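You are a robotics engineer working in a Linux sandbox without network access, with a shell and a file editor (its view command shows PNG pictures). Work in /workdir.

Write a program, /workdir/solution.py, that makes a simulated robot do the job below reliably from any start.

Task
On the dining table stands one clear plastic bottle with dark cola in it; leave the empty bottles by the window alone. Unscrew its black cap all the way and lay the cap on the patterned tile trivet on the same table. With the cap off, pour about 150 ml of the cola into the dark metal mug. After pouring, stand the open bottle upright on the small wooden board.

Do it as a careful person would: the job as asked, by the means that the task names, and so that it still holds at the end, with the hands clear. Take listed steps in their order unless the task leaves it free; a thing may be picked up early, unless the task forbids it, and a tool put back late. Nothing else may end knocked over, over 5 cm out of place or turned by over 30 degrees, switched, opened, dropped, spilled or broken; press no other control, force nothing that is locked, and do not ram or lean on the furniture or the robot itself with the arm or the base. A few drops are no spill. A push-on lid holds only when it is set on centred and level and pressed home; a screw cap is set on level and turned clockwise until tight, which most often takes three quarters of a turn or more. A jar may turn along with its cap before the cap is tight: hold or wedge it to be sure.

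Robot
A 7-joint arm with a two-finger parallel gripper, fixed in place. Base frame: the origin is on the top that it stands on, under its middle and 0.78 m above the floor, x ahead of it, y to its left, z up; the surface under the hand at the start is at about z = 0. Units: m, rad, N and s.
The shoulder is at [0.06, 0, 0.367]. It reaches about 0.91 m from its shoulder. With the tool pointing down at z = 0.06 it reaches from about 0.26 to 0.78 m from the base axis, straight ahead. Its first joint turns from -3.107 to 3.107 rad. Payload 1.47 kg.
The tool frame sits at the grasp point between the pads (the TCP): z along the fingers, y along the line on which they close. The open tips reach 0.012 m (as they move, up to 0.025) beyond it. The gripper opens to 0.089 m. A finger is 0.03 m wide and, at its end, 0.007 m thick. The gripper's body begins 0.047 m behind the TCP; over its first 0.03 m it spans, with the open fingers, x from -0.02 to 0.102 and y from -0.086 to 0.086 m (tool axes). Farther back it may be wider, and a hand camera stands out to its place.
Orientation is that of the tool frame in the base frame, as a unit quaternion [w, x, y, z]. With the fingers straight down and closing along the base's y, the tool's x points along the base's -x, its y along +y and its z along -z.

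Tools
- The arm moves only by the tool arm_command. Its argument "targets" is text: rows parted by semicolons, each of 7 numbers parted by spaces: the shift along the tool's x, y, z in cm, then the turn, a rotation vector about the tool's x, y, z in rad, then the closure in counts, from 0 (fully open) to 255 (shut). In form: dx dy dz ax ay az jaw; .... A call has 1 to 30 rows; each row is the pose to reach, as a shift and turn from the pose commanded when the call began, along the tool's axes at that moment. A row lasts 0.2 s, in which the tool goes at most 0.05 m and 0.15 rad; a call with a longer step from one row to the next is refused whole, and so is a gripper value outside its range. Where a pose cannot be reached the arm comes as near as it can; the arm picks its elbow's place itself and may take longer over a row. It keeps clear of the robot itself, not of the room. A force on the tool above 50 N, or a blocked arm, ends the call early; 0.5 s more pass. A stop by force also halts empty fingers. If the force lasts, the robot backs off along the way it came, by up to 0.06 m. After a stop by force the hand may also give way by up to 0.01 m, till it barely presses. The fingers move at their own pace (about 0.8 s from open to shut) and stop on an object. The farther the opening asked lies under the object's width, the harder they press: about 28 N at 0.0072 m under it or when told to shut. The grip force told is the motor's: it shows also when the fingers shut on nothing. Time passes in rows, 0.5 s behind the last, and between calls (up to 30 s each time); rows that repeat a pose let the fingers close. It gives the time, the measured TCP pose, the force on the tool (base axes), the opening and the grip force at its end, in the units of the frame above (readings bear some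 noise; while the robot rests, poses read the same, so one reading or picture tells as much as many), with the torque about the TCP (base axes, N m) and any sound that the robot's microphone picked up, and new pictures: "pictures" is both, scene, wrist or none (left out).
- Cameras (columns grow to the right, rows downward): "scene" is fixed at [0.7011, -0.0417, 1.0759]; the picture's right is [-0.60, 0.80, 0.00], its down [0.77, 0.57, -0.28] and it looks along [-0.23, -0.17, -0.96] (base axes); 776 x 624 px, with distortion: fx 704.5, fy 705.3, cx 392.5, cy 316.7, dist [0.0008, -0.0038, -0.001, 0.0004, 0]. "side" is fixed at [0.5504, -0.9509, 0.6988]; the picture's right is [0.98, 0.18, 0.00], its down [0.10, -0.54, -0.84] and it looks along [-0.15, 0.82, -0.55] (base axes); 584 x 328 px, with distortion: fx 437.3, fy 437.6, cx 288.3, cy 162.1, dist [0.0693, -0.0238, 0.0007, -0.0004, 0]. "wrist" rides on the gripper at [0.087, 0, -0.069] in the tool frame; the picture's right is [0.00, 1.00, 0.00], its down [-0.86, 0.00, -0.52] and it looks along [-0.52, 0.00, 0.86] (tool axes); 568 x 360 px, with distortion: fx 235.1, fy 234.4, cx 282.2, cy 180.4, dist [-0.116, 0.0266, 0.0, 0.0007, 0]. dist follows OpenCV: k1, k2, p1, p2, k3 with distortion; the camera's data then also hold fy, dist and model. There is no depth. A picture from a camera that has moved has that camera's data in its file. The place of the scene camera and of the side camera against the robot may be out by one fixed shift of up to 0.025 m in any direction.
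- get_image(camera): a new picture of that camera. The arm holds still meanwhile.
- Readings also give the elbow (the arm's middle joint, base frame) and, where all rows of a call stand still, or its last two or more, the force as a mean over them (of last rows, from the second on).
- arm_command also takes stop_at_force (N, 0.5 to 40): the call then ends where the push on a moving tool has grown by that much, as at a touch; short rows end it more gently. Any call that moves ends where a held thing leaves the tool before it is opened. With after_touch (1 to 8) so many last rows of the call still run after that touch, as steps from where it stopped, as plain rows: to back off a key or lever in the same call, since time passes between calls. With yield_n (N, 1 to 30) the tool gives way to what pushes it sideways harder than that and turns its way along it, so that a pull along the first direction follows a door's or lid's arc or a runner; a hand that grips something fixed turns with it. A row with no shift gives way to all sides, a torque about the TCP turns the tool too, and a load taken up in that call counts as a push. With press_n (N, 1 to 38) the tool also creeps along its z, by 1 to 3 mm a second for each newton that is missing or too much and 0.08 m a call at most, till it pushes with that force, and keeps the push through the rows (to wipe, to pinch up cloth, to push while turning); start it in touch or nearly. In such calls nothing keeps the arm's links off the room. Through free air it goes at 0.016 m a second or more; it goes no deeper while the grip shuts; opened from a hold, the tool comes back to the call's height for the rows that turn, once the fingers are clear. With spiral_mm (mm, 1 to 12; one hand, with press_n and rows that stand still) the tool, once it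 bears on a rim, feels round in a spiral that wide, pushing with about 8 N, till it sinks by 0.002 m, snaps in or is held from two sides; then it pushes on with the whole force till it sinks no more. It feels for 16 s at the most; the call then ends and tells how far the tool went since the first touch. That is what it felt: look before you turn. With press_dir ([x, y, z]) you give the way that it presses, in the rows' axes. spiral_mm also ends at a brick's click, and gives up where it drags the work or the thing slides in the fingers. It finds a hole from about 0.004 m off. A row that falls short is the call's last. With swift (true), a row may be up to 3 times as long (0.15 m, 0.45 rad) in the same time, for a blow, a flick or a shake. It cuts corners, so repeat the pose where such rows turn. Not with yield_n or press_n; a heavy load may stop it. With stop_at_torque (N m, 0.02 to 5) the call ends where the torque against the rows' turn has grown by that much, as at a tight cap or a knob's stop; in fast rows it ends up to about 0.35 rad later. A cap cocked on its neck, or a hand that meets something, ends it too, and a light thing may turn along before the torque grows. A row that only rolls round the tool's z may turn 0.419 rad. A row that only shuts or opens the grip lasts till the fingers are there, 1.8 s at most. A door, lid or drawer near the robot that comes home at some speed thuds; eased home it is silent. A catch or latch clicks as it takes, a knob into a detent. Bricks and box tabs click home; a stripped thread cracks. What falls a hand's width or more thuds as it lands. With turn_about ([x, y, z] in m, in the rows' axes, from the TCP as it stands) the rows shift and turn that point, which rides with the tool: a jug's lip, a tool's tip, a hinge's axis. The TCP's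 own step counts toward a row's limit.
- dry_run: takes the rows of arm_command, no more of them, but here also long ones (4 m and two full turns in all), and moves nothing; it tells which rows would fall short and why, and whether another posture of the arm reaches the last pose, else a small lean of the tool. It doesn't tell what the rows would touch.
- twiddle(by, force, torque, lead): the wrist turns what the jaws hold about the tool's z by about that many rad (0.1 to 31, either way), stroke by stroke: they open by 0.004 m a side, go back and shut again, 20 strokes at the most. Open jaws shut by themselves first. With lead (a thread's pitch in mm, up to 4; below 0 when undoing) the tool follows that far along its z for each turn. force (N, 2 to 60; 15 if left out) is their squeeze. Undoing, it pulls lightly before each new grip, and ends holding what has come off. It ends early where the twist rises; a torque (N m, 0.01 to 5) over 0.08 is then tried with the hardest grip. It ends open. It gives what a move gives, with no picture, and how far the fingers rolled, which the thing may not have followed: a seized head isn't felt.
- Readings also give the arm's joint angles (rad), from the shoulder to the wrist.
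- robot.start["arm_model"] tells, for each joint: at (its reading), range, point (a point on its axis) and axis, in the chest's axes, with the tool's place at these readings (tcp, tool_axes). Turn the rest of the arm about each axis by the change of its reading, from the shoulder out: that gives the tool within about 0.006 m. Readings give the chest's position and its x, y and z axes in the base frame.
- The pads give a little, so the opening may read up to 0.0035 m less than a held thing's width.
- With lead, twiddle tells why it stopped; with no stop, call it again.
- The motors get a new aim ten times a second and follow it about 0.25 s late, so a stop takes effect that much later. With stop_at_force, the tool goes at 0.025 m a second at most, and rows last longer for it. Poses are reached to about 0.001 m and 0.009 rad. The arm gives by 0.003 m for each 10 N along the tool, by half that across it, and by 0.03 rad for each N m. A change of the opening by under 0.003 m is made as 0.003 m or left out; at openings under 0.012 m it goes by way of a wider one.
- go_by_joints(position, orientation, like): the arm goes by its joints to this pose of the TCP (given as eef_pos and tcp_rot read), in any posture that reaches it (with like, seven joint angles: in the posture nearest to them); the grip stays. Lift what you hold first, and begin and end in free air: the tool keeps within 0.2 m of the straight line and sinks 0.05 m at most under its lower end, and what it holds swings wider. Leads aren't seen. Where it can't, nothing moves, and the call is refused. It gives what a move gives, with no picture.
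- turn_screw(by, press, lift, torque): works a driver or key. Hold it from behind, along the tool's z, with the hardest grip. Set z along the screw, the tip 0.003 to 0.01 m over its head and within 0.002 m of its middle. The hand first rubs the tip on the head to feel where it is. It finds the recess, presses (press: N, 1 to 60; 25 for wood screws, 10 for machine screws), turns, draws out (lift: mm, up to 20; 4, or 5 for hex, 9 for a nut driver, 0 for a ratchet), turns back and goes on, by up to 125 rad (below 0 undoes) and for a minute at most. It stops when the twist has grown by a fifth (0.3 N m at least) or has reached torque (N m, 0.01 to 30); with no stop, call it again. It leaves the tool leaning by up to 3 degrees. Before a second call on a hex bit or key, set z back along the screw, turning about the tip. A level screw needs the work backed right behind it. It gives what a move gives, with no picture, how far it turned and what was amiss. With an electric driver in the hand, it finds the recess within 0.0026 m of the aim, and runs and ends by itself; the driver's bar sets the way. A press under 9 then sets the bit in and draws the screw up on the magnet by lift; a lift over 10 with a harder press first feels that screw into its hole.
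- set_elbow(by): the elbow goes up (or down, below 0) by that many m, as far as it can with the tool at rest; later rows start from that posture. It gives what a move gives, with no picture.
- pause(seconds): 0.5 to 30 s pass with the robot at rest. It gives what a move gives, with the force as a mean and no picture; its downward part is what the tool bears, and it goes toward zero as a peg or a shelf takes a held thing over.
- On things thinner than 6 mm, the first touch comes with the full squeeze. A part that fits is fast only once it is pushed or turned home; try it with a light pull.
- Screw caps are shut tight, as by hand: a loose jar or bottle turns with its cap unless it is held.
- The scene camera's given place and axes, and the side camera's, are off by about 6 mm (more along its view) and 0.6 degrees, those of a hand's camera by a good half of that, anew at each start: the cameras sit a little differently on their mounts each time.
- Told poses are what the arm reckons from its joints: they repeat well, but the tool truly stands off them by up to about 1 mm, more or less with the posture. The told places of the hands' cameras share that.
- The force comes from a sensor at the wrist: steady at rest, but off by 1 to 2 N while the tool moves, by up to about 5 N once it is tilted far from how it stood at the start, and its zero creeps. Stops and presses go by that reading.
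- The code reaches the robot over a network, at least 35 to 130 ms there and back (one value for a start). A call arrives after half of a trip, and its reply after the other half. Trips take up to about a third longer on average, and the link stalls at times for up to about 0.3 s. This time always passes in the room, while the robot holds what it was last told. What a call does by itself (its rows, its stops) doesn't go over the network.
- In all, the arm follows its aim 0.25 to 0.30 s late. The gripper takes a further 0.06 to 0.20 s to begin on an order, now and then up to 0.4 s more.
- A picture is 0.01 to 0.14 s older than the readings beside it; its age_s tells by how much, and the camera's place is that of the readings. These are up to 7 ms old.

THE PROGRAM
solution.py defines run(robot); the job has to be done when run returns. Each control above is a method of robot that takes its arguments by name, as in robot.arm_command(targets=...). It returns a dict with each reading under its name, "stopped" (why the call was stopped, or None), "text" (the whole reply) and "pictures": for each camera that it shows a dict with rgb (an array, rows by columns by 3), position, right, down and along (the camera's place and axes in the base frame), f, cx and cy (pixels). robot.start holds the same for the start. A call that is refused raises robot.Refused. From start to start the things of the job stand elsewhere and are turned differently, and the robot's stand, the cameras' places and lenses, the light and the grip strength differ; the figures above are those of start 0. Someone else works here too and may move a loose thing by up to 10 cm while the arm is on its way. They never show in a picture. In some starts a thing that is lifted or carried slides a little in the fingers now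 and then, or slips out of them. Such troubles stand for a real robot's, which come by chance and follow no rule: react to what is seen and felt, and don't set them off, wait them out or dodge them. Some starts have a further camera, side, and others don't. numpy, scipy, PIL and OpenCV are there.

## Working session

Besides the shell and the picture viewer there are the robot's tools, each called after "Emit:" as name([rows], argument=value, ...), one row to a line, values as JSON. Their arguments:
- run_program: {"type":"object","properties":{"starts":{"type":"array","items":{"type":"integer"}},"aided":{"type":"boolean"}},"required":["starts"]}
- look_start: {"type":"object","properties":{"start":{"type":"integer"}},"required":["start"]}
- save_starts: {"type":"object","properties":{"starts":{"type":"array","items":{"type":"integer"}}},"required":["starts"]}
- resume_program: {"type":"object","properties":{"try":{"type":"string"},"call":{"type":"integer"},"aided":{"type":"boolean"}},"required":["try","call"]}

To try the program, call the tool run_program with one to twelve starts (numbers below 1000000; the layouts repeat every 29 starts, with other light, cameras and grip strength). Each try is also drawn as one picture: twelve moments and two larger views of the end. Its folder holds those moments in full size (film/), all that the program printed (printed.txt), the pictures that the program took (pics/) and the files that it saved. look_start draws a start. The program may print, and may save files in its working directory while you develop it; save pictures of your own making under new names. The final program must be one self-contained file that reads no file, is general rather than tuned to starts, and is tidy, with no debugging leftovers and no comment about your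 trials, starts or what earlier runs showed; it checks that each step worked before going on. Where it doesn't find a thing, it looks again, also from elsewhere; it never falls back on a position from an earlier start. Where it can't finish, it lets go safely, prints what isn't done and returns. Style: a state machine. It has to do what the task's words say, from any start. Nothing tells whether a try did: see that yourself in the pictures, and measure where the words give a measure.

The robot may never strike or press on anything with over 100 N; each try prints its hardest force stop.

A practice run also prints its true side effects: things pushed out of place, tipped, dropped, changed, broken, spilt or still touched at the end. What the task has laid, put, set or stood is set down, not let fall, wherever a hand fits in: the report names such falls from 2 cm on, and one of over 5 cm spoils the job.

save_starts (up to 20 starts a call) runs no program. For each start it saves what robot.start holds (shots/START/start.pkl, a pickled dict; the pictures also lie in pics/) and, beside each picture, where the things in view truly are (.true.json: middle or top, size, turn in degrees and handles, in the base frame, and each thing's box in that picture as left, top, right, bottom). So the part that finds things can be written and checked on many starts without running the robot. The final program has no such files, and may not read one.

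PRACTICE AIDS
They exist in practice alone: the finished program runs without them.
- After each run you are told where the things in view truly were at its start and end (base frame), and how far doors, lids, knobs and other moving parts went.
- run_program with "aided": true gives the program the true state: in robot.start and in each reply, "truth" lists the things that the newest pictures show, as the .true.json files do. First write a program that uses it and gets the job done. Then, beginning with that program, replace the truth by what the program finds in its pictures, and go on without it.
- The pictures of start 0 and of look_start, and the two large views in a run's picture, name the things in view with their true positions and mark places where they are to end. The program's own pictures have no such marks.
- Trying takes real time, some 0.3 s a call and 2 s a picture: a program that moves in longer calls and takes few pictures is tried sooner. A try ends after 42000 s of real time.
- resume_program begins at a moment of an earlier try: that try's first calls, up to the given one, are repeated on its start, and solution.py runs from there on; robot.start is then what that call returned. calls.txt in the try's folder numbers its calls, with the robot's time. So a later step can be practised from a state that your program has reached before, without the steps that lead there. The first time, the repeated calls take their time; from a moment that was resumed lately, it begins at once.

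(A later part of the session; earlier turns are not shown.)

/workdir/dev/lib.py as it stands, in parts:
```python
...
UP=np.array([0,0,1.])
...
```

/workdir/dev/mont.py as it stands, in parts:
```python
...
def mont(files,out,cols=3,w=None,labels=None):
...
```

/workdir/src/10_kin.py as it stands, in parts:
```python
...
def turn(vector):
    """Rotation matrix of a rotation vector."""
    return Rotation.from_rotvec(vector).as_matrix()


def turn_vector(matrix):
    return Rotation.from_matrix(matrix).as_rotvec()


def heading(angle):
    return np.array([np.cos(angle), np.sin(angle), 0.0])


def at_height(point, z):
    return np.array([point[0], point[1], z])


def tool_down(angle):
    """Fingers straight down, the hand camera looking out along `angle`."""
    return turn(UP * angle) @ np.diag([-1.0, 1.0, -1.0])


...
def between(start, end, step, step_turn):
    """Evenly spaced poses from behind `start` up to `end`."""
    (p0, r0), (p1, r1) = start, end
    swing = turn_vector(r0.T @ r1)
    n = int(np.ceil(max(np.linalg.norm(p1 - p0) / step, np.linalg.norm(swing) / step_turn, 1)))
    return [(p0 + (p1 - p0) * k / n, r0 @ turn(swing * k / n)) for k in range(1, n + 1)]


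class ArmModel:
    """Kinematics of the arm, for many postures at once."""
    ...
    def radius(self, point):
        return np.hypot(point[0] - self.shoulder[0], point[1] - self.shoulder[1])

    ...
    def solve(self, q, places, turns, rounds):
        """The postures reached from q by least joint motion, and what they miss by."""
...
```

View /workdir/view/a.png

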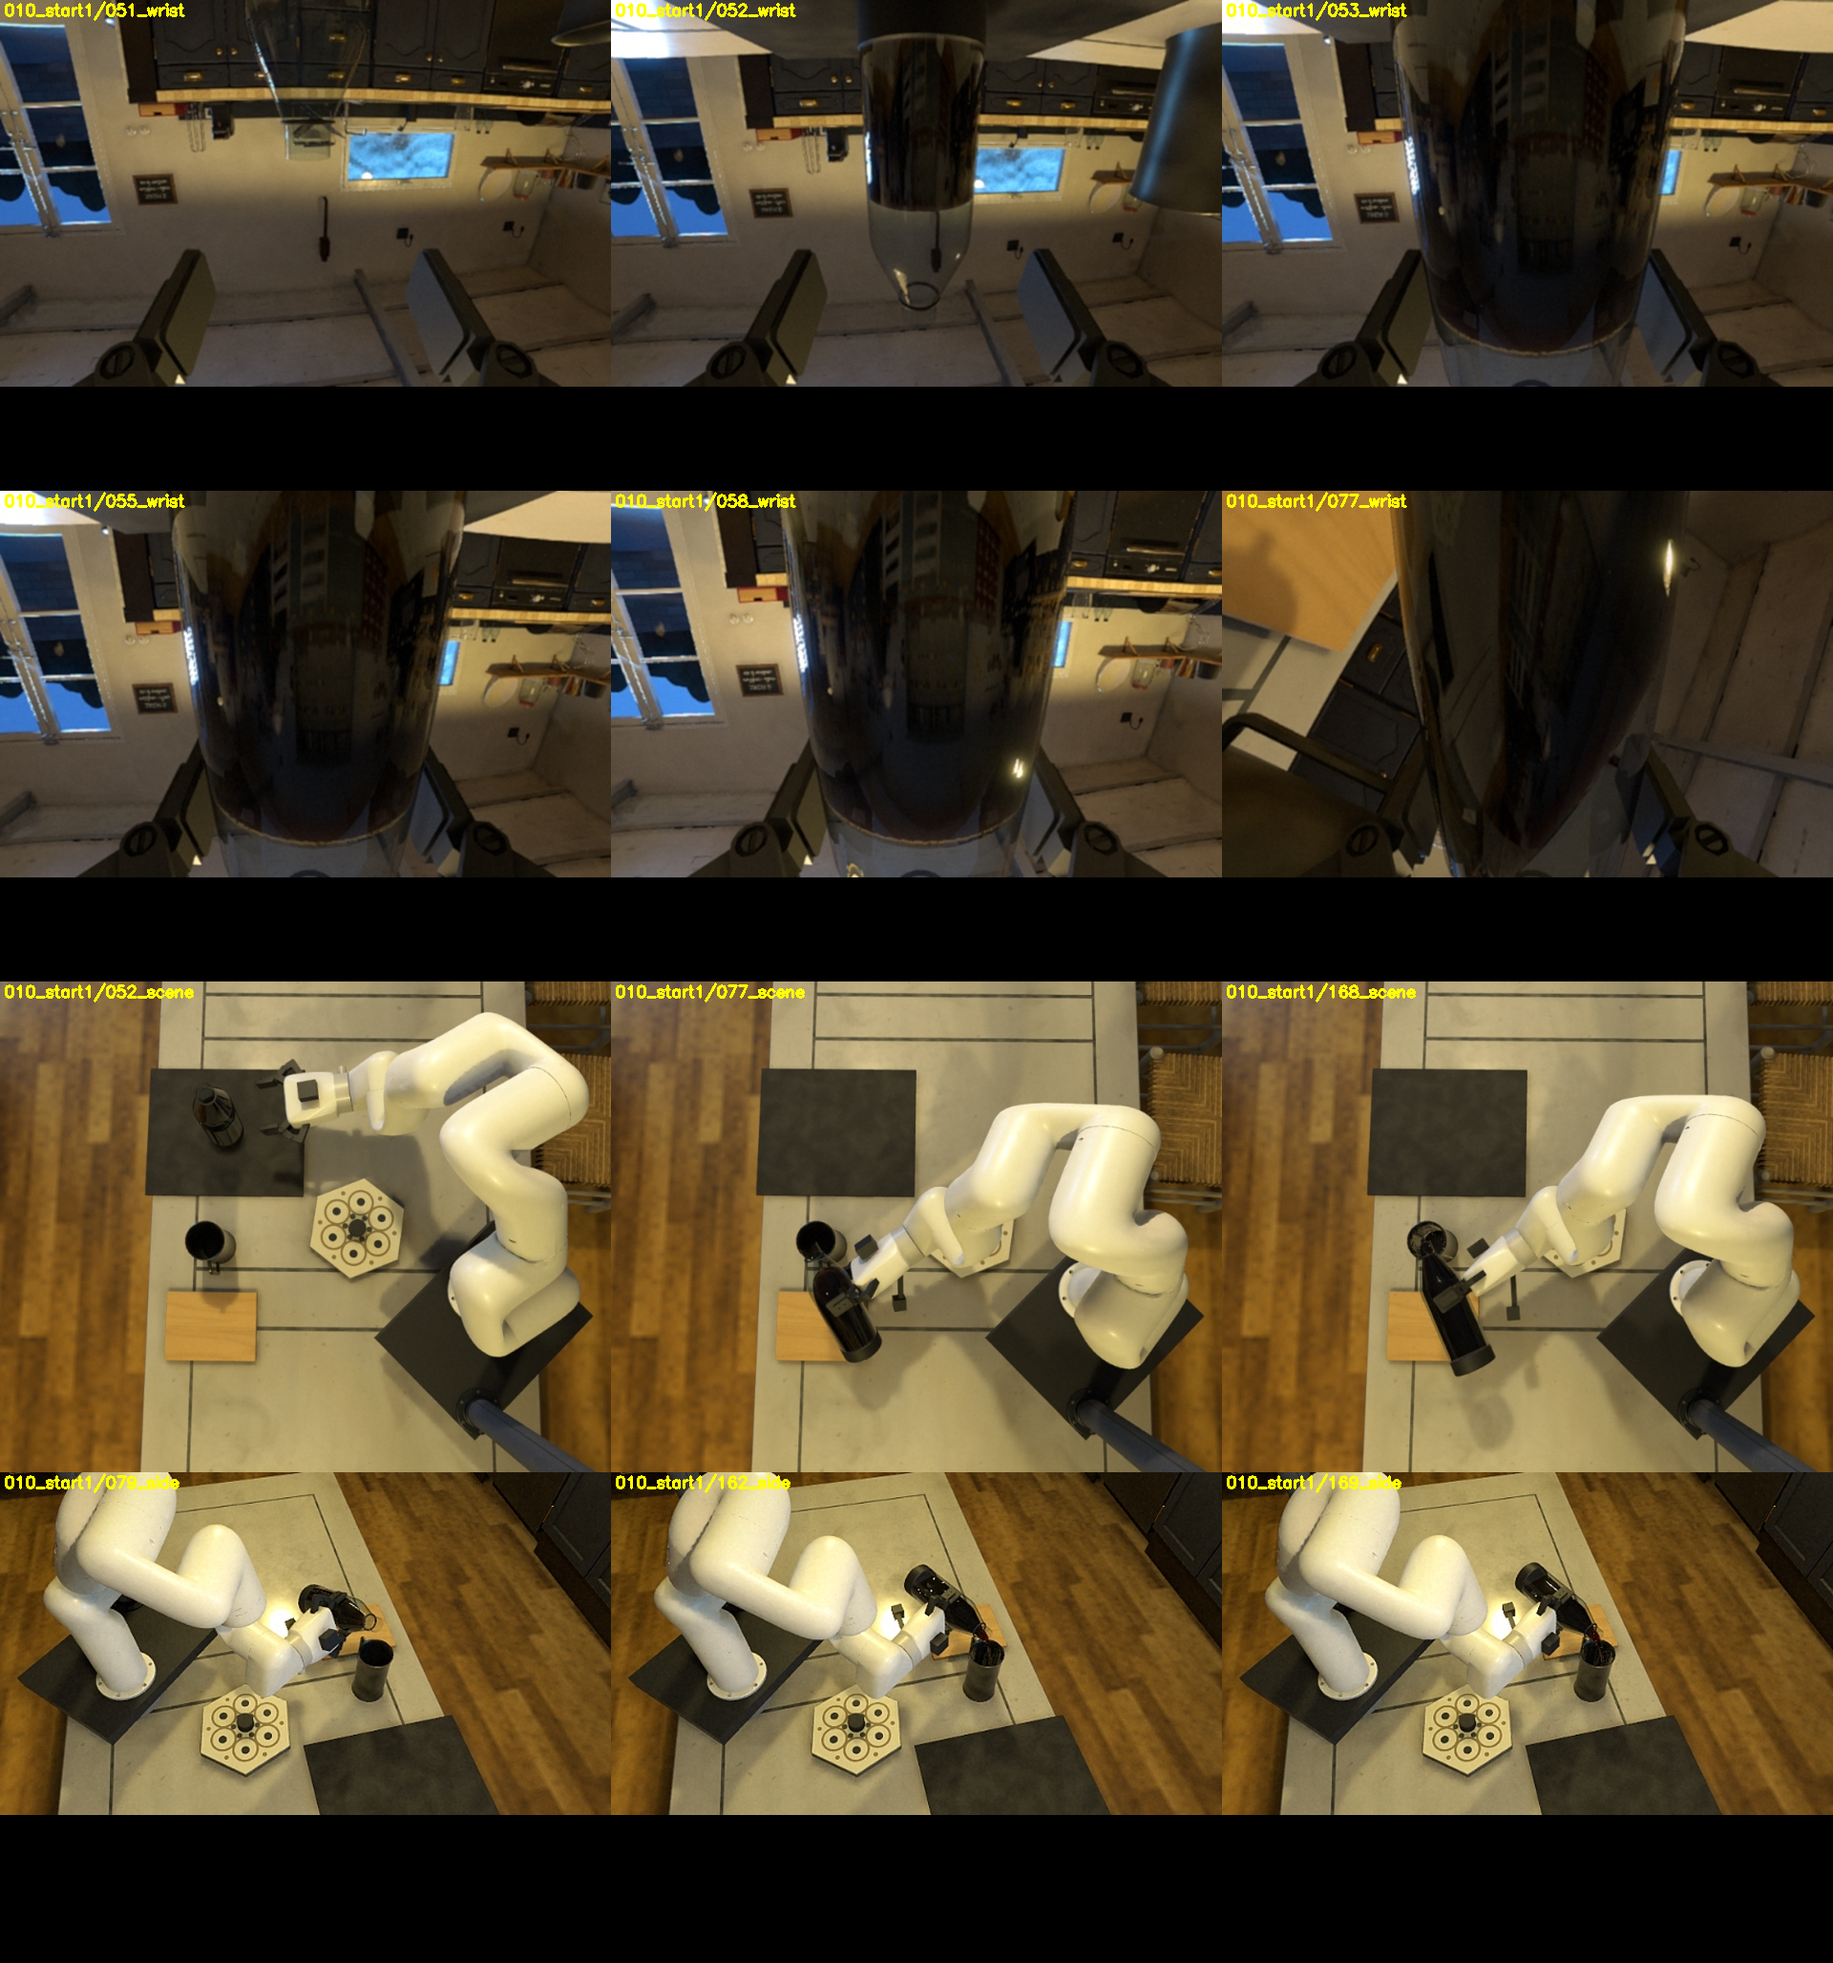

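```bash
cd /workdir; df -h . | tail -1
cat > src/20_hand.py <<'E'
# ------------------------------------------------------------------ the robot


class Hand:
    """The robot's controls, in absolute poses, with its latest readings."""

    def __init__(self, robot):
        self.robot = robot
        self.model = ArmModel(robot.start)
        self.jaw = OPEN
        self.read(robot.start)

    def read(self, reply):
        self.reply = reply
        self.place = np.array(reply["eef_pos"])
        w, x, y, z = reply["tcp_rot"]
        self.axes = Rotation.from_quat([x, y, z, w]).as_matrix()
        self.joints = np.array(reply["joint angles"])
        self.force = np.array(reply.get("mean force", reply["ft_force"]))
        self.opening = reply["grip_width"]
        self.stopped = reply["stopped"]

    @property
    def pose(self):
        return self.place, self.axes

    def follow(self, poses, jaw=None, **options):
        """Goes through the poses, one row each. Tells whether it got to the end."""
        self.jaw = self.jaw if jaw is None else jaw
        for first in range(0, len(poses), 30):
            rows = []
            for place, axes in poses[first:first + 30]:
                shift = 100 * self.axes.T @ (place - self.place)
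                numbers = np.concatenate([shift, turn_vector(self.axes.T @ axes)])
                rows.append(" ".join(f"{n:.4f}" for n in numbers) + f" {self.jaw}")
            self.read(self.robot.arm_command(targets="; ".join(rows), pictures="none", **options))
            if self.stopped:
                return False
        return True

    def move(self, place=None, axes=None, step=0.03, step_turn=0.12, rest=0, **options):
        """A straight move, `step` m and `step_turn` rad a row at most, then `rest` rows still."""
        goal = (self.place if place is None else place, self.axes if axes is None else axes)
        return self.follow(between(self.pose, goal, step, step_turn) + [goal] * rest, **options)

    def grip(self, jaw):
        self.move(jaw=jaw)

    def swing(self, place, axes, like):
        """Goes to a pose by the joints, in the posture nearest to `like`."""
        x, y, z, w = Rotation.from_matrix(axes).as_quat().tolist()
        self.read(self.robot.go_by_joints(position=place.tolist(), orientation=[w, x, y, z],
                                          like=like.tolist()))

    def hover(self, place, twist=TWIST):
        """Brings the tool to `place`, pointing down, turned by `twist` from straight out."""
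        bearing = self.model.bearing(place)
        axes = tool_down(bearing + twist)
        seed = np.array([[bearing, 0.4, 0.0, 1.5, 0.0, 1.2, np.pi - twist]])
        like = self.model.solve(seed, place[None], axes[None], 30)[0][0]
        self.swing(place, axes, like)

    def weigh(self, seconds=1.0):
        """The downward force on the tool at rest."""
        self.read(self.robot.pause(seconds=seconds))
        return -self.force[2]
E
cat > src/00_head.py <<'E'
import cv2
import numpy as np
from scipy.spatial.transform import Rotation

OPEN, SHUT = 0, 255
TWIST = 0.4
GRASP_DIP = np.radians(12)
STRETCHED = 0.4
E
cat > dev/rec.py <<'E'
import pickle as _pk
_REC=[]
def rec(h,tag,cams=('wrist','scene')):
    pics={};truth={}
    for c in cams:
        o=h.robot.get_image(camera=c); p=dict(o['pictures'][c]); p['png']=cv2.imencode('.png',p.pop('rgb')[...,::-1])[1].tobytes(); pics[c]=p
        for t in o.get('truth') or []: truth[t['name']]=t
    _REC.append(dict(tag=tag,pics=pics,truth=truth,place=h.place,axes=h.axes,joints=h.joints,opening=h.opening,start={k:h.robot.start[k] for k in ('arm_model','chest position')}))
    _pk.dump(_REC,open('rec.pkl','wb')); return truth
E
cat > dev/c1.py <<'E'
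def look_place(h,p,z=0.40):
    b=h.model.bearing(p); back=(z+0.07-p[2])*np.tan(np.radians(25))-0.087
    t=at_height(p,z)-back*heading(b+TWIST); r=h.model.radius(t)
    return at_height(h.model.shoulder,z)+heading(h.model.bearing(t))*np.clip(r,0.27,0.6)
def run(robot):
    h=Hand(robot); s=robot.start['pictures']['scene']
    aim=s['position']-s['along']*s['position'][2]/s['along'][2]; a0=h.model.bearing(aim); print(aim,a0)
    T={}
    for da in (0,-0.6,0.6):
        h.hover(at_height(h.model.shoulder,0.5)+0.36*heading(a0+da-0.15)); T.update(rec(h,'survey'))
    for n,z in (('small board',0.012),('middle pewter measure',0.151),('tile trivet',0.016),('soda bottle',0.257)):
        if n not in T: print('no',n); continue
        h.hover(look_place(h,at_height(T[n]['centre'],z))); T.update(rec(h,n))
    c=at_height(T['soda bottle']['centre'],0.305)
    h.hover(c); T.update(rec(h,'cap0',('wrist',))); print(h.joints)
    for k in range(2):
        h.move(c,h.axes@turn([0,0,-np.pi/2]),step_turn=0.4); rec(h,'cap%d'%(k+1),('wrist',))
E
cat src/00_head.py src/10_kin.py src/20_hand.py dev/rec.py dev/c1.py > solution.py
```

```text
/dev/vda        252G  1.6G   80G   2% /
```

Emit:
run_program(starts=[0,2,3,4,5,6,7,8,9,10,11,12], aided=true)

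```text
start 0: the program ran to its end; ended at 18 s after 24 calls; force stops 0; side effects: none; picture: runs/011_start0/film.png
truly, at the start (base frame, m): soda bottle middle [0.58, -0.45, 0.129], turned 0.0 degrees; middle pewter measure middle [0.642, -0.183, 0.075], turned -31.0 degrees; small board middle [0.6, -0.01, 0.006], turned 0.0 degrees; lid middle [0.58, -0.45, 0.245], turned 0.0 degrees; tile trivet middle [0.28, -0.23, 0.008], turned 22.0 degrees
truly, at the end (base frame, m): soda bottle middle [0.58, -0.45, 0.129], turned 0.0 degrees; middle pewter measure middle [0.642, -0.183, 0.075], turned -31.0 degrees; small board middle [0.6, -0.01, 0.006], turned 0.0 degrees; lid middle [0.58, -0.45, 0.245], turned 0.0 degrees; rubber drip mat middle [0.58, -0.45, 0.003], turned 0.0 degrees
[ 0.4464292  -0.23242263  0.        ] -0.5418740723520871
no tile trivet
[-0.707  0.908 -0.016  0.752  0.014  1.482  2.738]

start 2: the program ran to its end; ended at 24 s after 24 calls; force stops 0; side effects: none; picture: runs/011_start2/film.png
truly, at the start (base frame, m): soda bottle middle [0.693, 0.127, 0.129], turned 45.0 degrees; middle pewter measure middle [0.51, 0.327, 0.075], turned 85.0 degrees; small board middle [0.396, 0.452, 0.006], turned 45.0 degrees; lid middle [0.693, 0.127, 0.245], turned 45.0 degrees
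truly, at the end (base frame, m): soda bottle middle [0.693, 0.127, 0.129], turned 45.0 degrees; middle pewter measure middle [0.51, 0.327, 0.075], turned 85.0 degrees; small board middle [0.396, 0.452, 0.006], turned 45.0 degrees; lid middle [0.693, 0.127, 0.245], turned 45.0 degrees; rubber drip mat middle [0.693, 0.127, 0.003], turned 45.0 degrees
[0.44327587 0.17111945 0.        ] 0.4198136247337468
no tile trivet
[ 0.216  0.653 -0.026  1.187  0.019  1.309  2.731]

start 3: the program ran to its end; ended at 22 s after 27 calls; force stops 0; side effects: none; picture: runs/011_start3/film.png
truly, at the start (base frame, m): soda bottle middle [0.658, 0.163, 0.129], turned 45.0 degrees; middle pewter measure middle [0.417, 0.306, 0.075], turned -39.0 degrees; small board middle [0.361, 0.488, 0.006], turned 45.0 degrees
truly, at the end (base frame, m): soda bottle middle [0.658, 0.163, 0.129], turned 45.0 degrees; middle pewter measure middle [0.417, 0.306, 0.075], turned -39.0 degrees; small board middle [0.361, 0.488, 0.006], turned 45.0 degrees; lid middle [0.658, 0.163, 0.245], turned 45.0 degrees; rubber drip mat middle [0.658, 0.162, 0.003], turned 45.0 degrees
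[0.40394781 0.34147288 0.        ] 0.7819337660207519
[ 0.281  0.536 -0.019  1.374  0.01   1.23   2.738]

start 4: the program ran to its end; ended at 23 s after 24 calls; force stops 0; side effects: none; picture: runs/011_start4/film.png
truly, at the start (base frame, m): soda bottle middle [0.693, 0.127, 0.129], turned 45.0 degrees; middle pewter measure middle [0.571, 0.358, 0.075], turned 136.0 degrees; small board middle [0.396, 0.452, 0.006], turned 45.0 degrees; lid middle [0.693, 0.127, 0.245], turned 45.0 degrees
truly, at the end (base frame, m): soda bottle middle [0.693, 0.127, 0.129], turned 45.0 degrees; middle pewter measure middle [0.571, 0.358, 0.075], turned 136.0 degrees; small board middle [0.396, 0.452, 0.006], turned 45.0 degrees; lid middle [0.693, 0.127, 0.245], turned 45.0 degrees; rubber drip mat middle [0.693, 0.127, 0.003], turned 45.0 degrees
[0.30214612 0.14519968 0.        ] 0.5399701573012434
no tile trivet
[ 0.209  0.648 -0.019  1.194  0.012  1.302  2.731]

start 5: the program ran to its end; ended at 25 s after 27 calls; force stops 0; side effects: none; picture: runs/011_start5/film.png
truly, at the start (base frame, m): soda bottle middle [0.728, 0.092, 0.129], turned 45.0 degrees; middle pewter measure middle [0.3, 0.274, 0.075], turned 72.0 degrees; small board middle [0.431, 0.417, 0.006], turned 45.0 degrees; lid middle [0.728, 0.092, 0.245], turned 45.0 degrees; tile trivet middle [0.361, 0.035, 0.008], turned 67.0 degrees
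truly, at the end (base frame, m): soda bottle middle [0.728, 0.092, 0.129], turned 45.0 degrees; middle pewter measure middle [0.3, 0.274, 0.075], turned 72.0 degrees; small board middle [0.431, 0.417, 0.006], turned 45.0 degrees; lid middle [0.728, 0.092, 0.245], turned 45.0 degrees; rubber drip mat middle [0.728, 0.092, 0.003], turned 45.0 degrees
[0.42067845 0.13612932 0.        ] 0.36056138796510057
[ 0.141  0.808 -0.009  0.929  0.009  1.405  2.74 ]

start 6: the program ran to its end; ended at 22 s after 24 calls; force stops 0; side effects: none; picture: runs/011_start6/film.png
truly, at the start (base frame, m): soda bottle middle [0.693, 0.127, 0.129], turned 45.0 degrees; middle pewter measure middle [0.582, 0.346, 0.075], turned 31.0 degrees; small board middle [0.396, 0.452, 0.006], turned 45.0 degrees; lid middle [0.693, 0.127, 0.245], turned 45.0 degrees; tile trivet middle [0.325, 0.071, 0.008], turned 67.0 degrees
truly, at the end (base frame, m): soda bottle middle [0.693, 0.127, 0.129], turned 45.0 degrees; middle pewter measure middle [0.582, 0.346, 0.075], turned 31.0 degrees; small board middle [0.396, 0.452, 0.006], turned 45.0 degrees; lid middle [0.693, 0.127, 0.245], turned 45.0 degrees; rubber drip mat middle [0.693, 0.127, 0.003], turned 45.0 degrees
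[0.41304049 0.12083813 0.        ] 0.33003291764991743
no tile trivet
[ 0.204  0.654 -0.01   1.182  0.005  1.311  2.742]

start 7: the program ran to its end; ended at 24 s after 27 calls; force stops 0; side effects: none; picture: runs/011_start7/film.png
truly, at the start (base frame, m): soda bottle middle [0.658, 0.163, 0.129], turned 45.0 degrees; middle pewter measure middle [0.394, 0.304, 0.075], turned 145.0 degrees; small board middle [0.361, 0.488, 0.006], turned 45.0 degrees; lid middle [0.658, 0.163, 0.245], turned 45.0 degrees; tile trivet middle [0.29, 0.106, 0.008], turned 67.0 degrees
truly, at the end (base frame, m): soda bottle middle [0.658, 0.163, 0.129], turned 45.0 degrees; middle pewter measure middle [0.394, 0.304, 0.075], turned 145.0 degrees; small board middle [0.361, 0.488, 0.006], turned 45.0 degrees; lid middle [0.658, 0.163, 0.245], turned 45.0 degrees; rubber drip mat middle [0.658, 0.162, 0.003], turned 45.0 degrees
[0.35673231 0.29737322 0.        ] 0.7863087736657728
[ 0.274  0.536 -0.01   1.37   0.007  1.237  2.742]

start 8: the program ran to its end; ended at 23 s after 24 calls; force stops 0; side effects: none; picture: runs/011_start8/film.png
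truly, at the start (base frame, m): soda bottle middle [0.693, 0.127, 0.129], turned 45.0 degrees; middle pewter measure middle [0.531, 0.367, 0.075], turned -180.0 degrees; small board middle [0.396, 0.453, 0.006], turned 45.0 degrees
truly, at the end (base frame, m): soda bottle middle [0.693, 0.127, 0.129], turned 45.0 degrees; middle pewter measure middle [0.531, 0.367, 0.075], turned -180.0 degrees; small board middle [0.396, 0.453, 0.006], turned 45.0 degrees; lid middle [0.693, 0.127, 0.245], turned 45.0 degrees; rubber drip mat middle [0.693, 0.127, 0.003], turned 45.0 degrees
[ 3.16388111e-01  2.08119794e-01 -2.22044605e-16] 0.6817240137248278
no tile trivet
[ 0.213  0.651 -0.023  1.189  0.012  1.306  2.738]

start 9: the program ran to its end; ended at 26 s after 27 calls; force stops 0; side effects: none; picture: runs/011_start9/film.png
truly, at the start (base frame, m): soda bottle middle [0.728, 0.092, 0.129], turned 45.0 degrees; middle pewter measure middle [0.292, 0.264, 0.075], turned 24.0 degrees; small board middle [0.431, 0.417, 0.006], turned 45.0 degrees; lid middle [0.728, 0.092, 0.245], turned 45.0 degrees
truly, at the end (base frame, m): soda bottle middle [0.728, 0.092, 0.129], turned 45.0 degrees; middle pewter measure middle [0.292, 0.264, 0.075], turned 24.0 degrees; small board middle [0.431, 0.417, 0.006], turned 45.0 degrees; lid middle [0.728, 0.092, 0.245], turned 45.0 degrees; rubber drip mat middle [0.728, 0.092, 0.003], turned 45.0 degrees
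[0.48145316 0.18768876 0.        ] 0.41877153683180407
[ 0.15   0.806 -0.024  0.93   0.021  1.407  2.738]

start 10: the program ran to its end; ended at 22 s after 24 calls; force stops 0; side effects: none; picture: runs/011_start10/film.png
truly, at the start (base frame, m): soda bottle middle [0.693, 0.127, 0.129], turned 45.0 degrees; middle pewter measure middle [0.613, 0.376, 0.075], turned -65.0 degrees; small board middle [0.396, 0.452, 0.006], turned 45.0 degrees; lid middle [0.693, 0.127, 0.245], turned 45.0 degrees; tile trivet middle [0.325, 0.071, 0.008], turned 67.0 degrees
truly, at the end (base frame, m): soda bottle middle [0.693, 0.127, 0.129], turned 45.0 degrees; middle pewter measure middle [0.613, 0.376, 0.075], turned -65.0 degrees; small board middle [0.396, 0.452, 0.006], turned 45.0 degrees; lid middle [0.693, 0.127, 0.245], turned 45.0 degrees; rubber drip mat middle [0.693, 0.127, 0.003], turned 45.0 degrees
[0.40647189 0.1204689  0.        ] 0.3347938717010532
no tile trivet
[ 0.22   0.642 -0.033  1.204  0.019  1.295  2.731]

start 11: the program ran to its end; ended at 20 s after 24 calls; force stops 0; side effects: none; picture: runs/011_start11/film.png
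truly, at the start (base frame, m): soda bottle middle [0.693, 0.056, 0.129], turned 45.0 degrees; middle pewter measure middle [0.549, 0.283, 0.075], turned 104.0 degrees; small board middle [0.396, 0.382, 0.006], turned 45.0 degrees; lid middle [0.693, 0.056, 0.245], turned 45.0 degrees
truly, at the end (base frame, m): soda bottle middle [0.693, 0.056, 0.129], turned 45.0 degrees; middle pewter measure middle [0.549, 0.283, 0.075], turned 104.0 degrees; small board middle [0.396, 0.382, 0.006], turned 45.0 degrees; lid middle [0.693, 0.056, 0.245], turned 45.0 degrees; rubber drip mat middle [0.693, 0.056, 0.003], turned 45.0 degrees
[0.44995277 0.15055577 0.        ] 0.36845534605179814
no tile trivet
[ 0.11   0.604 -0.031  1.262  0.016  1.274  2.733]

start 12: the program ran to its end; ended at 23 s after 24 calls; force stops 0; side effects: none; picture: runs/011_start12/film.png
truly, at the start (base frame, m): soda bottle middle [0.658, 0.163, 0.129], turned 45.0 degrees; middle pewter measure middle [0.541, 0.43, 0.075], turned -24.0 degrees; small board middle [0.361, 0.488, 0.006], turned 45.0 degrees
truly, at the end (base frame, m): soda bottle middle [0.658, 0.163, 0.129], turned 45.0 degrees; middle pewter measure middle [0.541, 0.43, 0.075], turned -24.0 degrees; small board middle [0.361, 0.488, 0.006], turned 45.0 degrees; lid middle [0.658, 0.163, 0.245], turned 45.0 degrees; rubber drip mat middle [0.658, 0.162, 0.003], turned 45.0 degrees
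[ 3.14155364e-01  3.00653218e-01 -2.22044605e-16] 0.8691755404375986
no tile trivet
[ 0.281  0.539 -0.019  1.363  0.007  1.239  2.742]
```

```bash
cd /workdir; ls runs/011_start0; cat > dev/data.py <<'E'
import pickle,glob,cv2,numpy as np
def load(path):
    R=pickle.load(open(path+'/rec.pkl','rb'))
    for r in R:
        for p in r['pics'].values(): p['rgb']=cv2.imdecode(np.frombuffer(p['png'],np.uint8),1)[...,::-1].copy()
    return R
def truth_of(R):
    T={}
    for r in R: T.update(r['truth'])
    b=T['soda bottle']; y=np.radians(b['yaw']); m=T['middle pewter measure']; my=np.radians(m['yaw'])
    bc=np.array(b['centre'][:2]); rot=np.array([[np.cos(y),-np.sin(y)],[np.sin(y),np.cos(y)]])
    return dict(bottle=bc,mug=np.array(m['centre'][:2])-0.014*np.array([np.cos(my),np.sin(my)]),board=np.array(T['small board']['centre'][:2]),
                trivet=np.array(T['tile trivet']['centre'][:2]) if 'tile trivet' in T else bc+rot@[-0.30,0.22],yaw=y,mugyaw=my)
E
python3 - <<'E'
import sys; sys.path.insert(0,'dev')
from data import *; from mont import mont
ims=[];lab=[]
for s in (3,5,10):
    for r in load(f'runs/011_start{s}'):
        if r['tag'] in('cap1',): continue
        ims.append(r['pics']['wrist']['rgb'][...,::-1]); lab.append(f"{s} {r['tag']}")
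mont(ims[:24],'view/a.png',4,480,lab)
E
```

```text
calls.txt
film
film.png
pics
printed.txt
rec.pkl
solution.py
```

View /workdir/view/a.png

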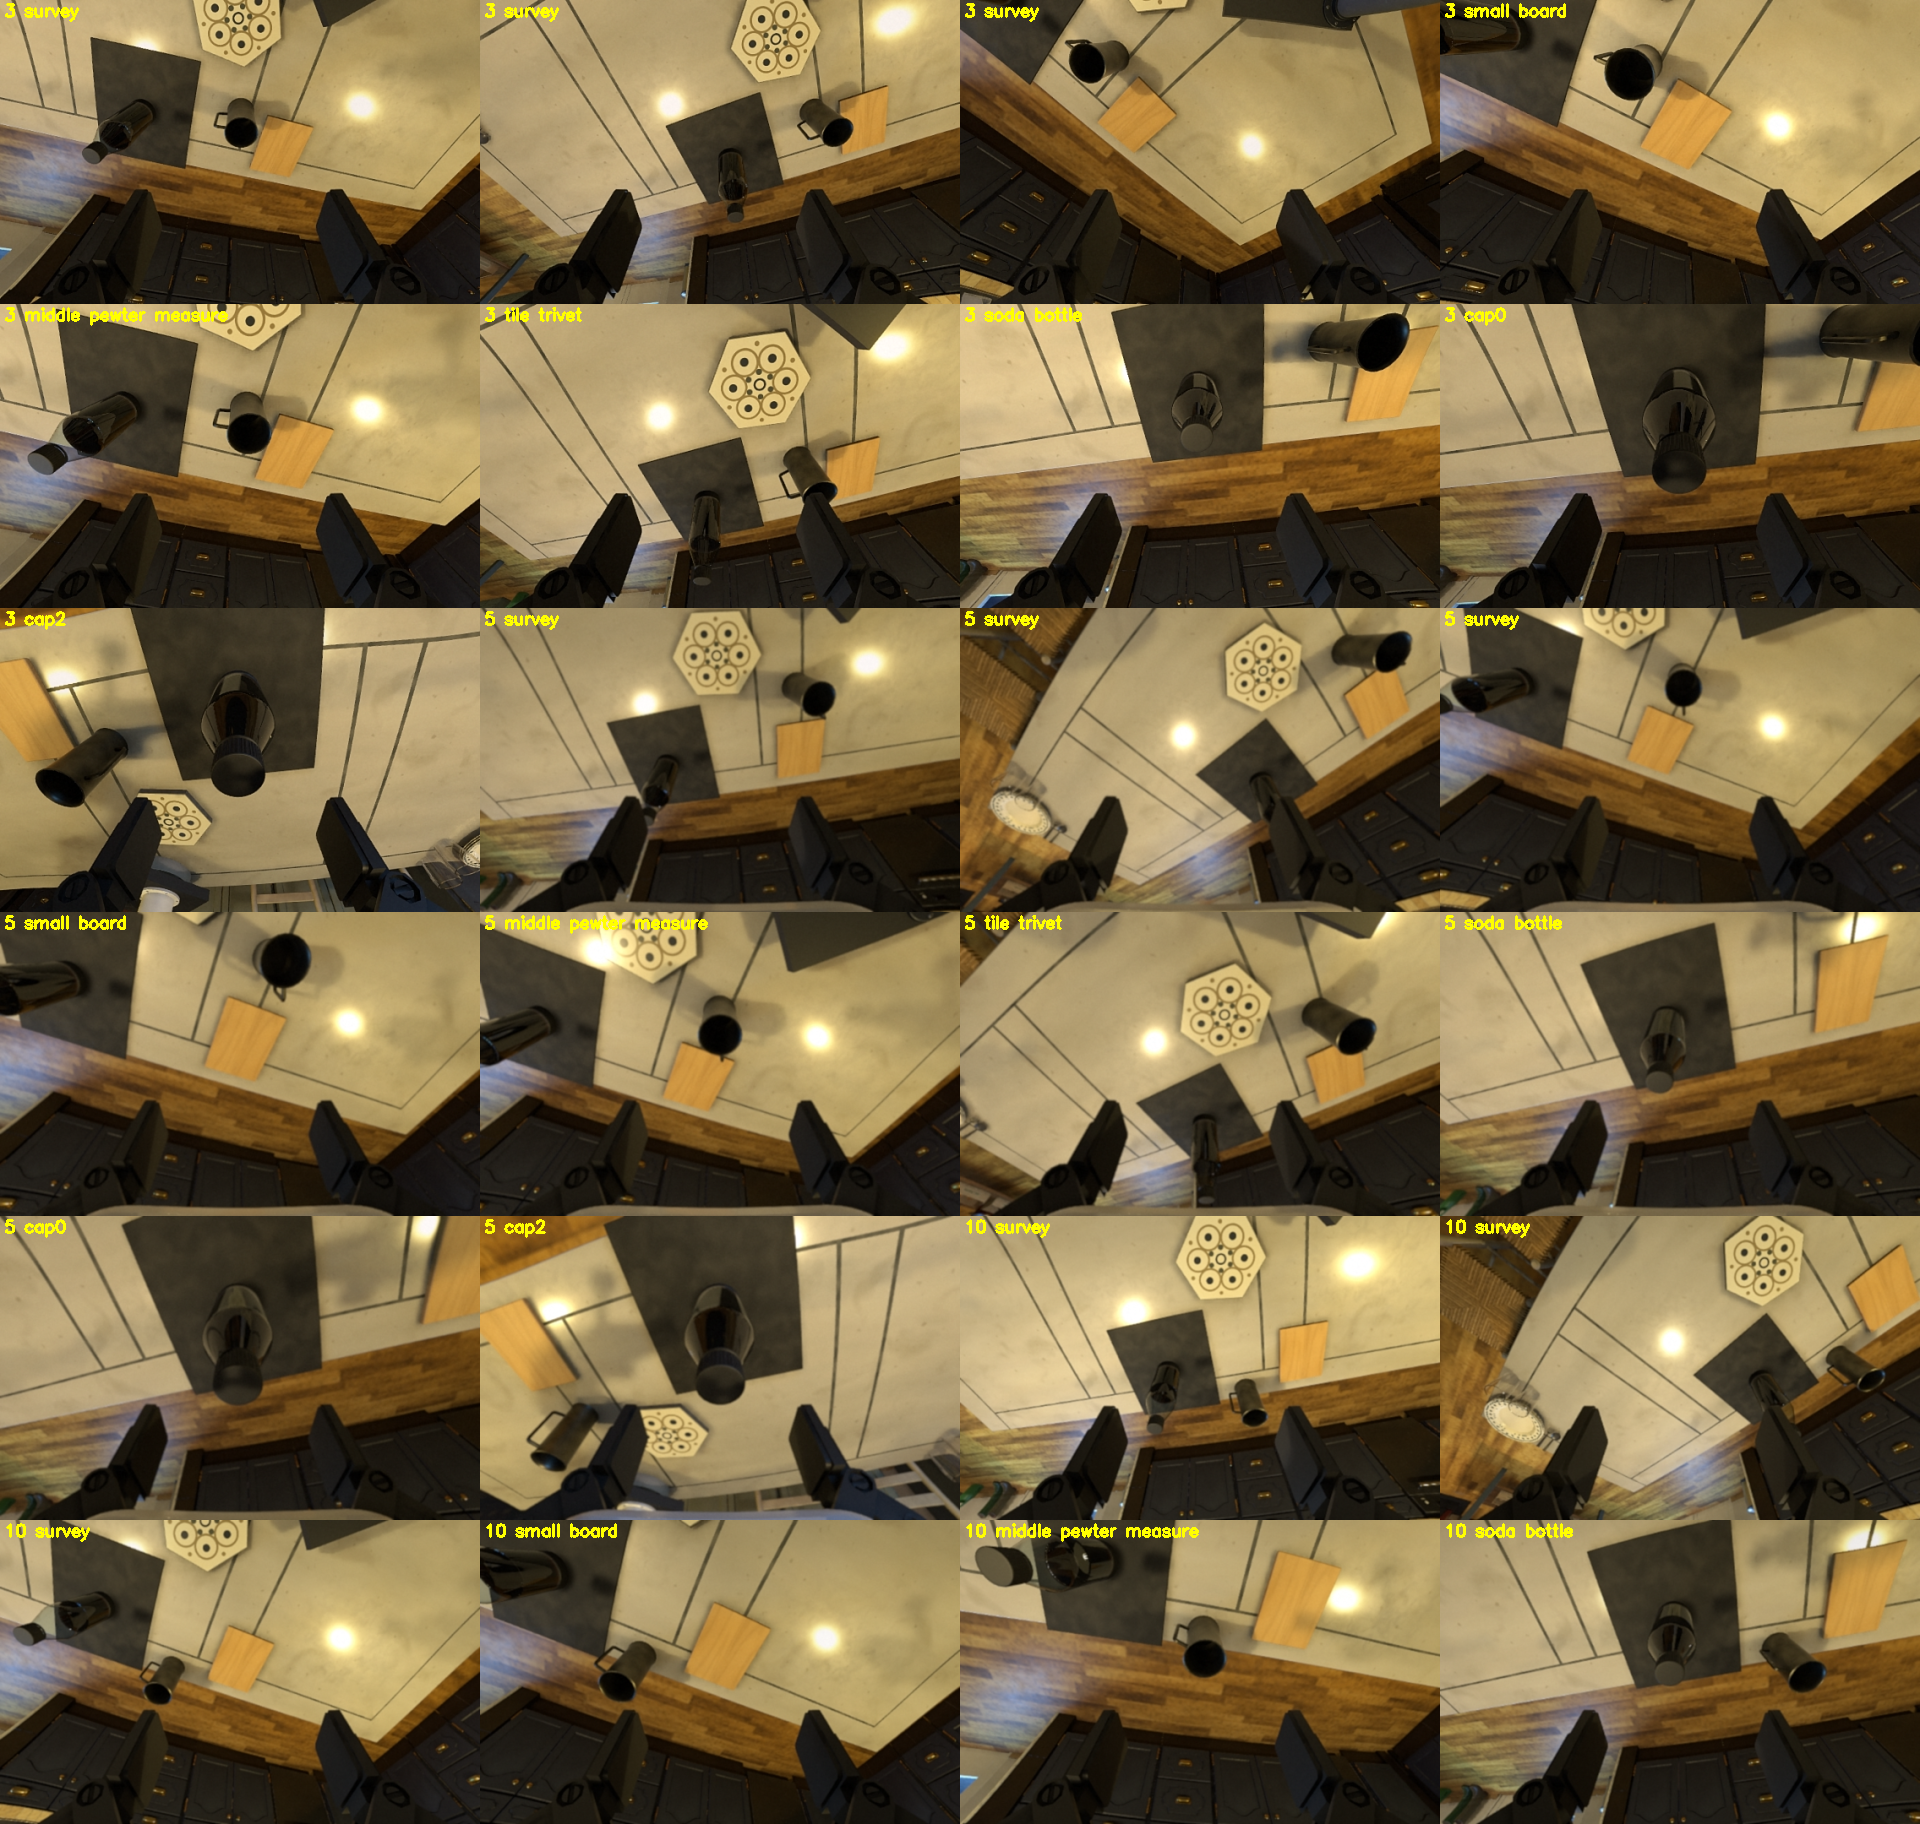

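```bash
cd /workdir
cat > src/30_view.py <<'E'
# ------------------------------------------------------------------ pictures


class View:
    """One picture with its camera."""

    def __init__(self, picture):
        self.origin = np.array(picture["position"], float)
        self.axes = np.array([picture["right"], picture["down"], picture["along"]], float)
        self.focal = np.array([picture["f"], picture.get("fy", picture["f"])])
        self.centre = np.array([picture["cx"], picture["cy"]])
        self.lens = np.array(picture.get("dist", np.zeros(5)), float)
        rgb = cv2.GaussianBlur(np.asarray(picture["rgb"], np.float32), (0, 0), 0.8)
        self.light = np.log(rgb.mean(2) + 8)
        self.warmth = np.log(rgb[..., 0] + 8) - np.log(rgb[..., 1] + 8)
        self.free = np.ones_like(self.light)

    def project(self, points):
        """Pixels of points (... x 3); points outside the lens's field get a pixel far outside."""
        local = ((points - self.origin) @ self.axes.T).astype(np.float32)
        depth = np.maximum(local[..., 2], 1e-3)
        x, y = local[..., 0] / depth, local[..., 1] / depth
        r2 = np.minimum(x * x + y * y, 4.0)
        k1, k2, p1, p2, k3 = self.lens.tolist()
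        radial = 1 + r2 * (k1 + r2 * (k2 + r2 * k3))
        bent = np.stack([x * radial + 2 * p1 * x * y + p2 * (r2 + 2 * x * x),
                         y * radial + p1 * (r2 + 2 * y * y) + 2 * p2 * x * y], -1)
        return np.where(r2[..., None] < 4.0, bent * self.focal + self.centre, -1e4).astype(np.float32)

    @staticmethod
    def sample(layer, pixels):
        """A layer's values at pixels (n x m x 2); 0 outside the picture."""
        return cv2.remap(layer, pixels, None, cv2.INTER_LINEAR)
E
python3 - <<'E'
import sys,json; sys.path.insert(0,'dev')
from data import *; from mont import mont
for f in ('00_head','10_kin','30_view'): exec(open(f'src/{f}.py').read())
ims=[]
def enh(a): return np.clip(np.log((a.astype(np.float32)+4)/4)/np.log(40)*255,0,255).astype(np.uint8)
for s in (0,3,5,7,10,12):
    R=load(f'runs/011_start{s}'); T=truth_of(R)
    for r in R:
        if r['tag'] in('cap0','cap2','soda bottle'):
            p=r['pics']['wrist']; v=View(p); c=v.project(np.r_[T['bottle'],0.19]).astype(int)
            ims.append(cv2.resize(enh(p['rgb'][c[1]-85:c[1]+85,c[0]-60:c[0]+60,::-1]),None,fx=2.5,fy=2.5,interpolation=cv2.INTER_CUBIC))
mont(ims,'view/a.png',6)
# profile: rectify the side view on the plane through the bottle axis
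p=json.load(open('runs/010_start1/pics/052_wrist.json')); p['rgb']=cv2.imread('runs/010_start1/pics/052_wrist.png')[...,::-1]; v=View(p)
b=np.array([0.692,0.127,0.005]); u=b-v.origin; u[2]=0; u/=np.linalg.norm(u); w=np.cross(UP,u)
Y,Z=np.meshgrid(np.arange(-.07,.07,.0003),np.arange(.27,-.03,-.0003)); P=b+Y[...,None]*w+Z[...,None]*UP
im=enh(cv2.remap(np.ascontiguousarray(p['rgb'][...,::-1]),v.project(P),None,cv2.INTER_CUBIC))
for z in np.arange(0,.27,.02): y=int((.27-z)/.0003); cv2.line(im,(0,y),(40,y),(0,255,0)); cv2.putText(im,'%.2f'%z,(42,y+4),0,.45,(0,255,0))
for x in np.arange(-.06,.061,.01): cv2.line(im,(int((x+.07)/.0003),0),(int((x+.07)/.0003),20),(0,255,0))
R=load('runs/011_start3'); T=truth_of(R); p=R[5]['pics']['scene']; p=R[2]['pics']['scene']; v=View(p); y=T['yaw']+np.radians(22)
X,Y=np.meshgrid(np.arange(-.15,.15,.0003),np.arange(.15,-.15,-.0003)); P=np.r_[T['trivet'],.016]+X[...,None]*heading(y)+Y[...,None]*heading(y+np.pi/2)
im2=cv2.remap(np.ascontiguousarray(p['rgb'][...,::-1]),v.project(P),None,cv2.INTER_CUBIC)
cv2.imwrite('view/b.png',np.hstack([im[:1000],im2[:1000]]))
E
```

```text
(no output)
```

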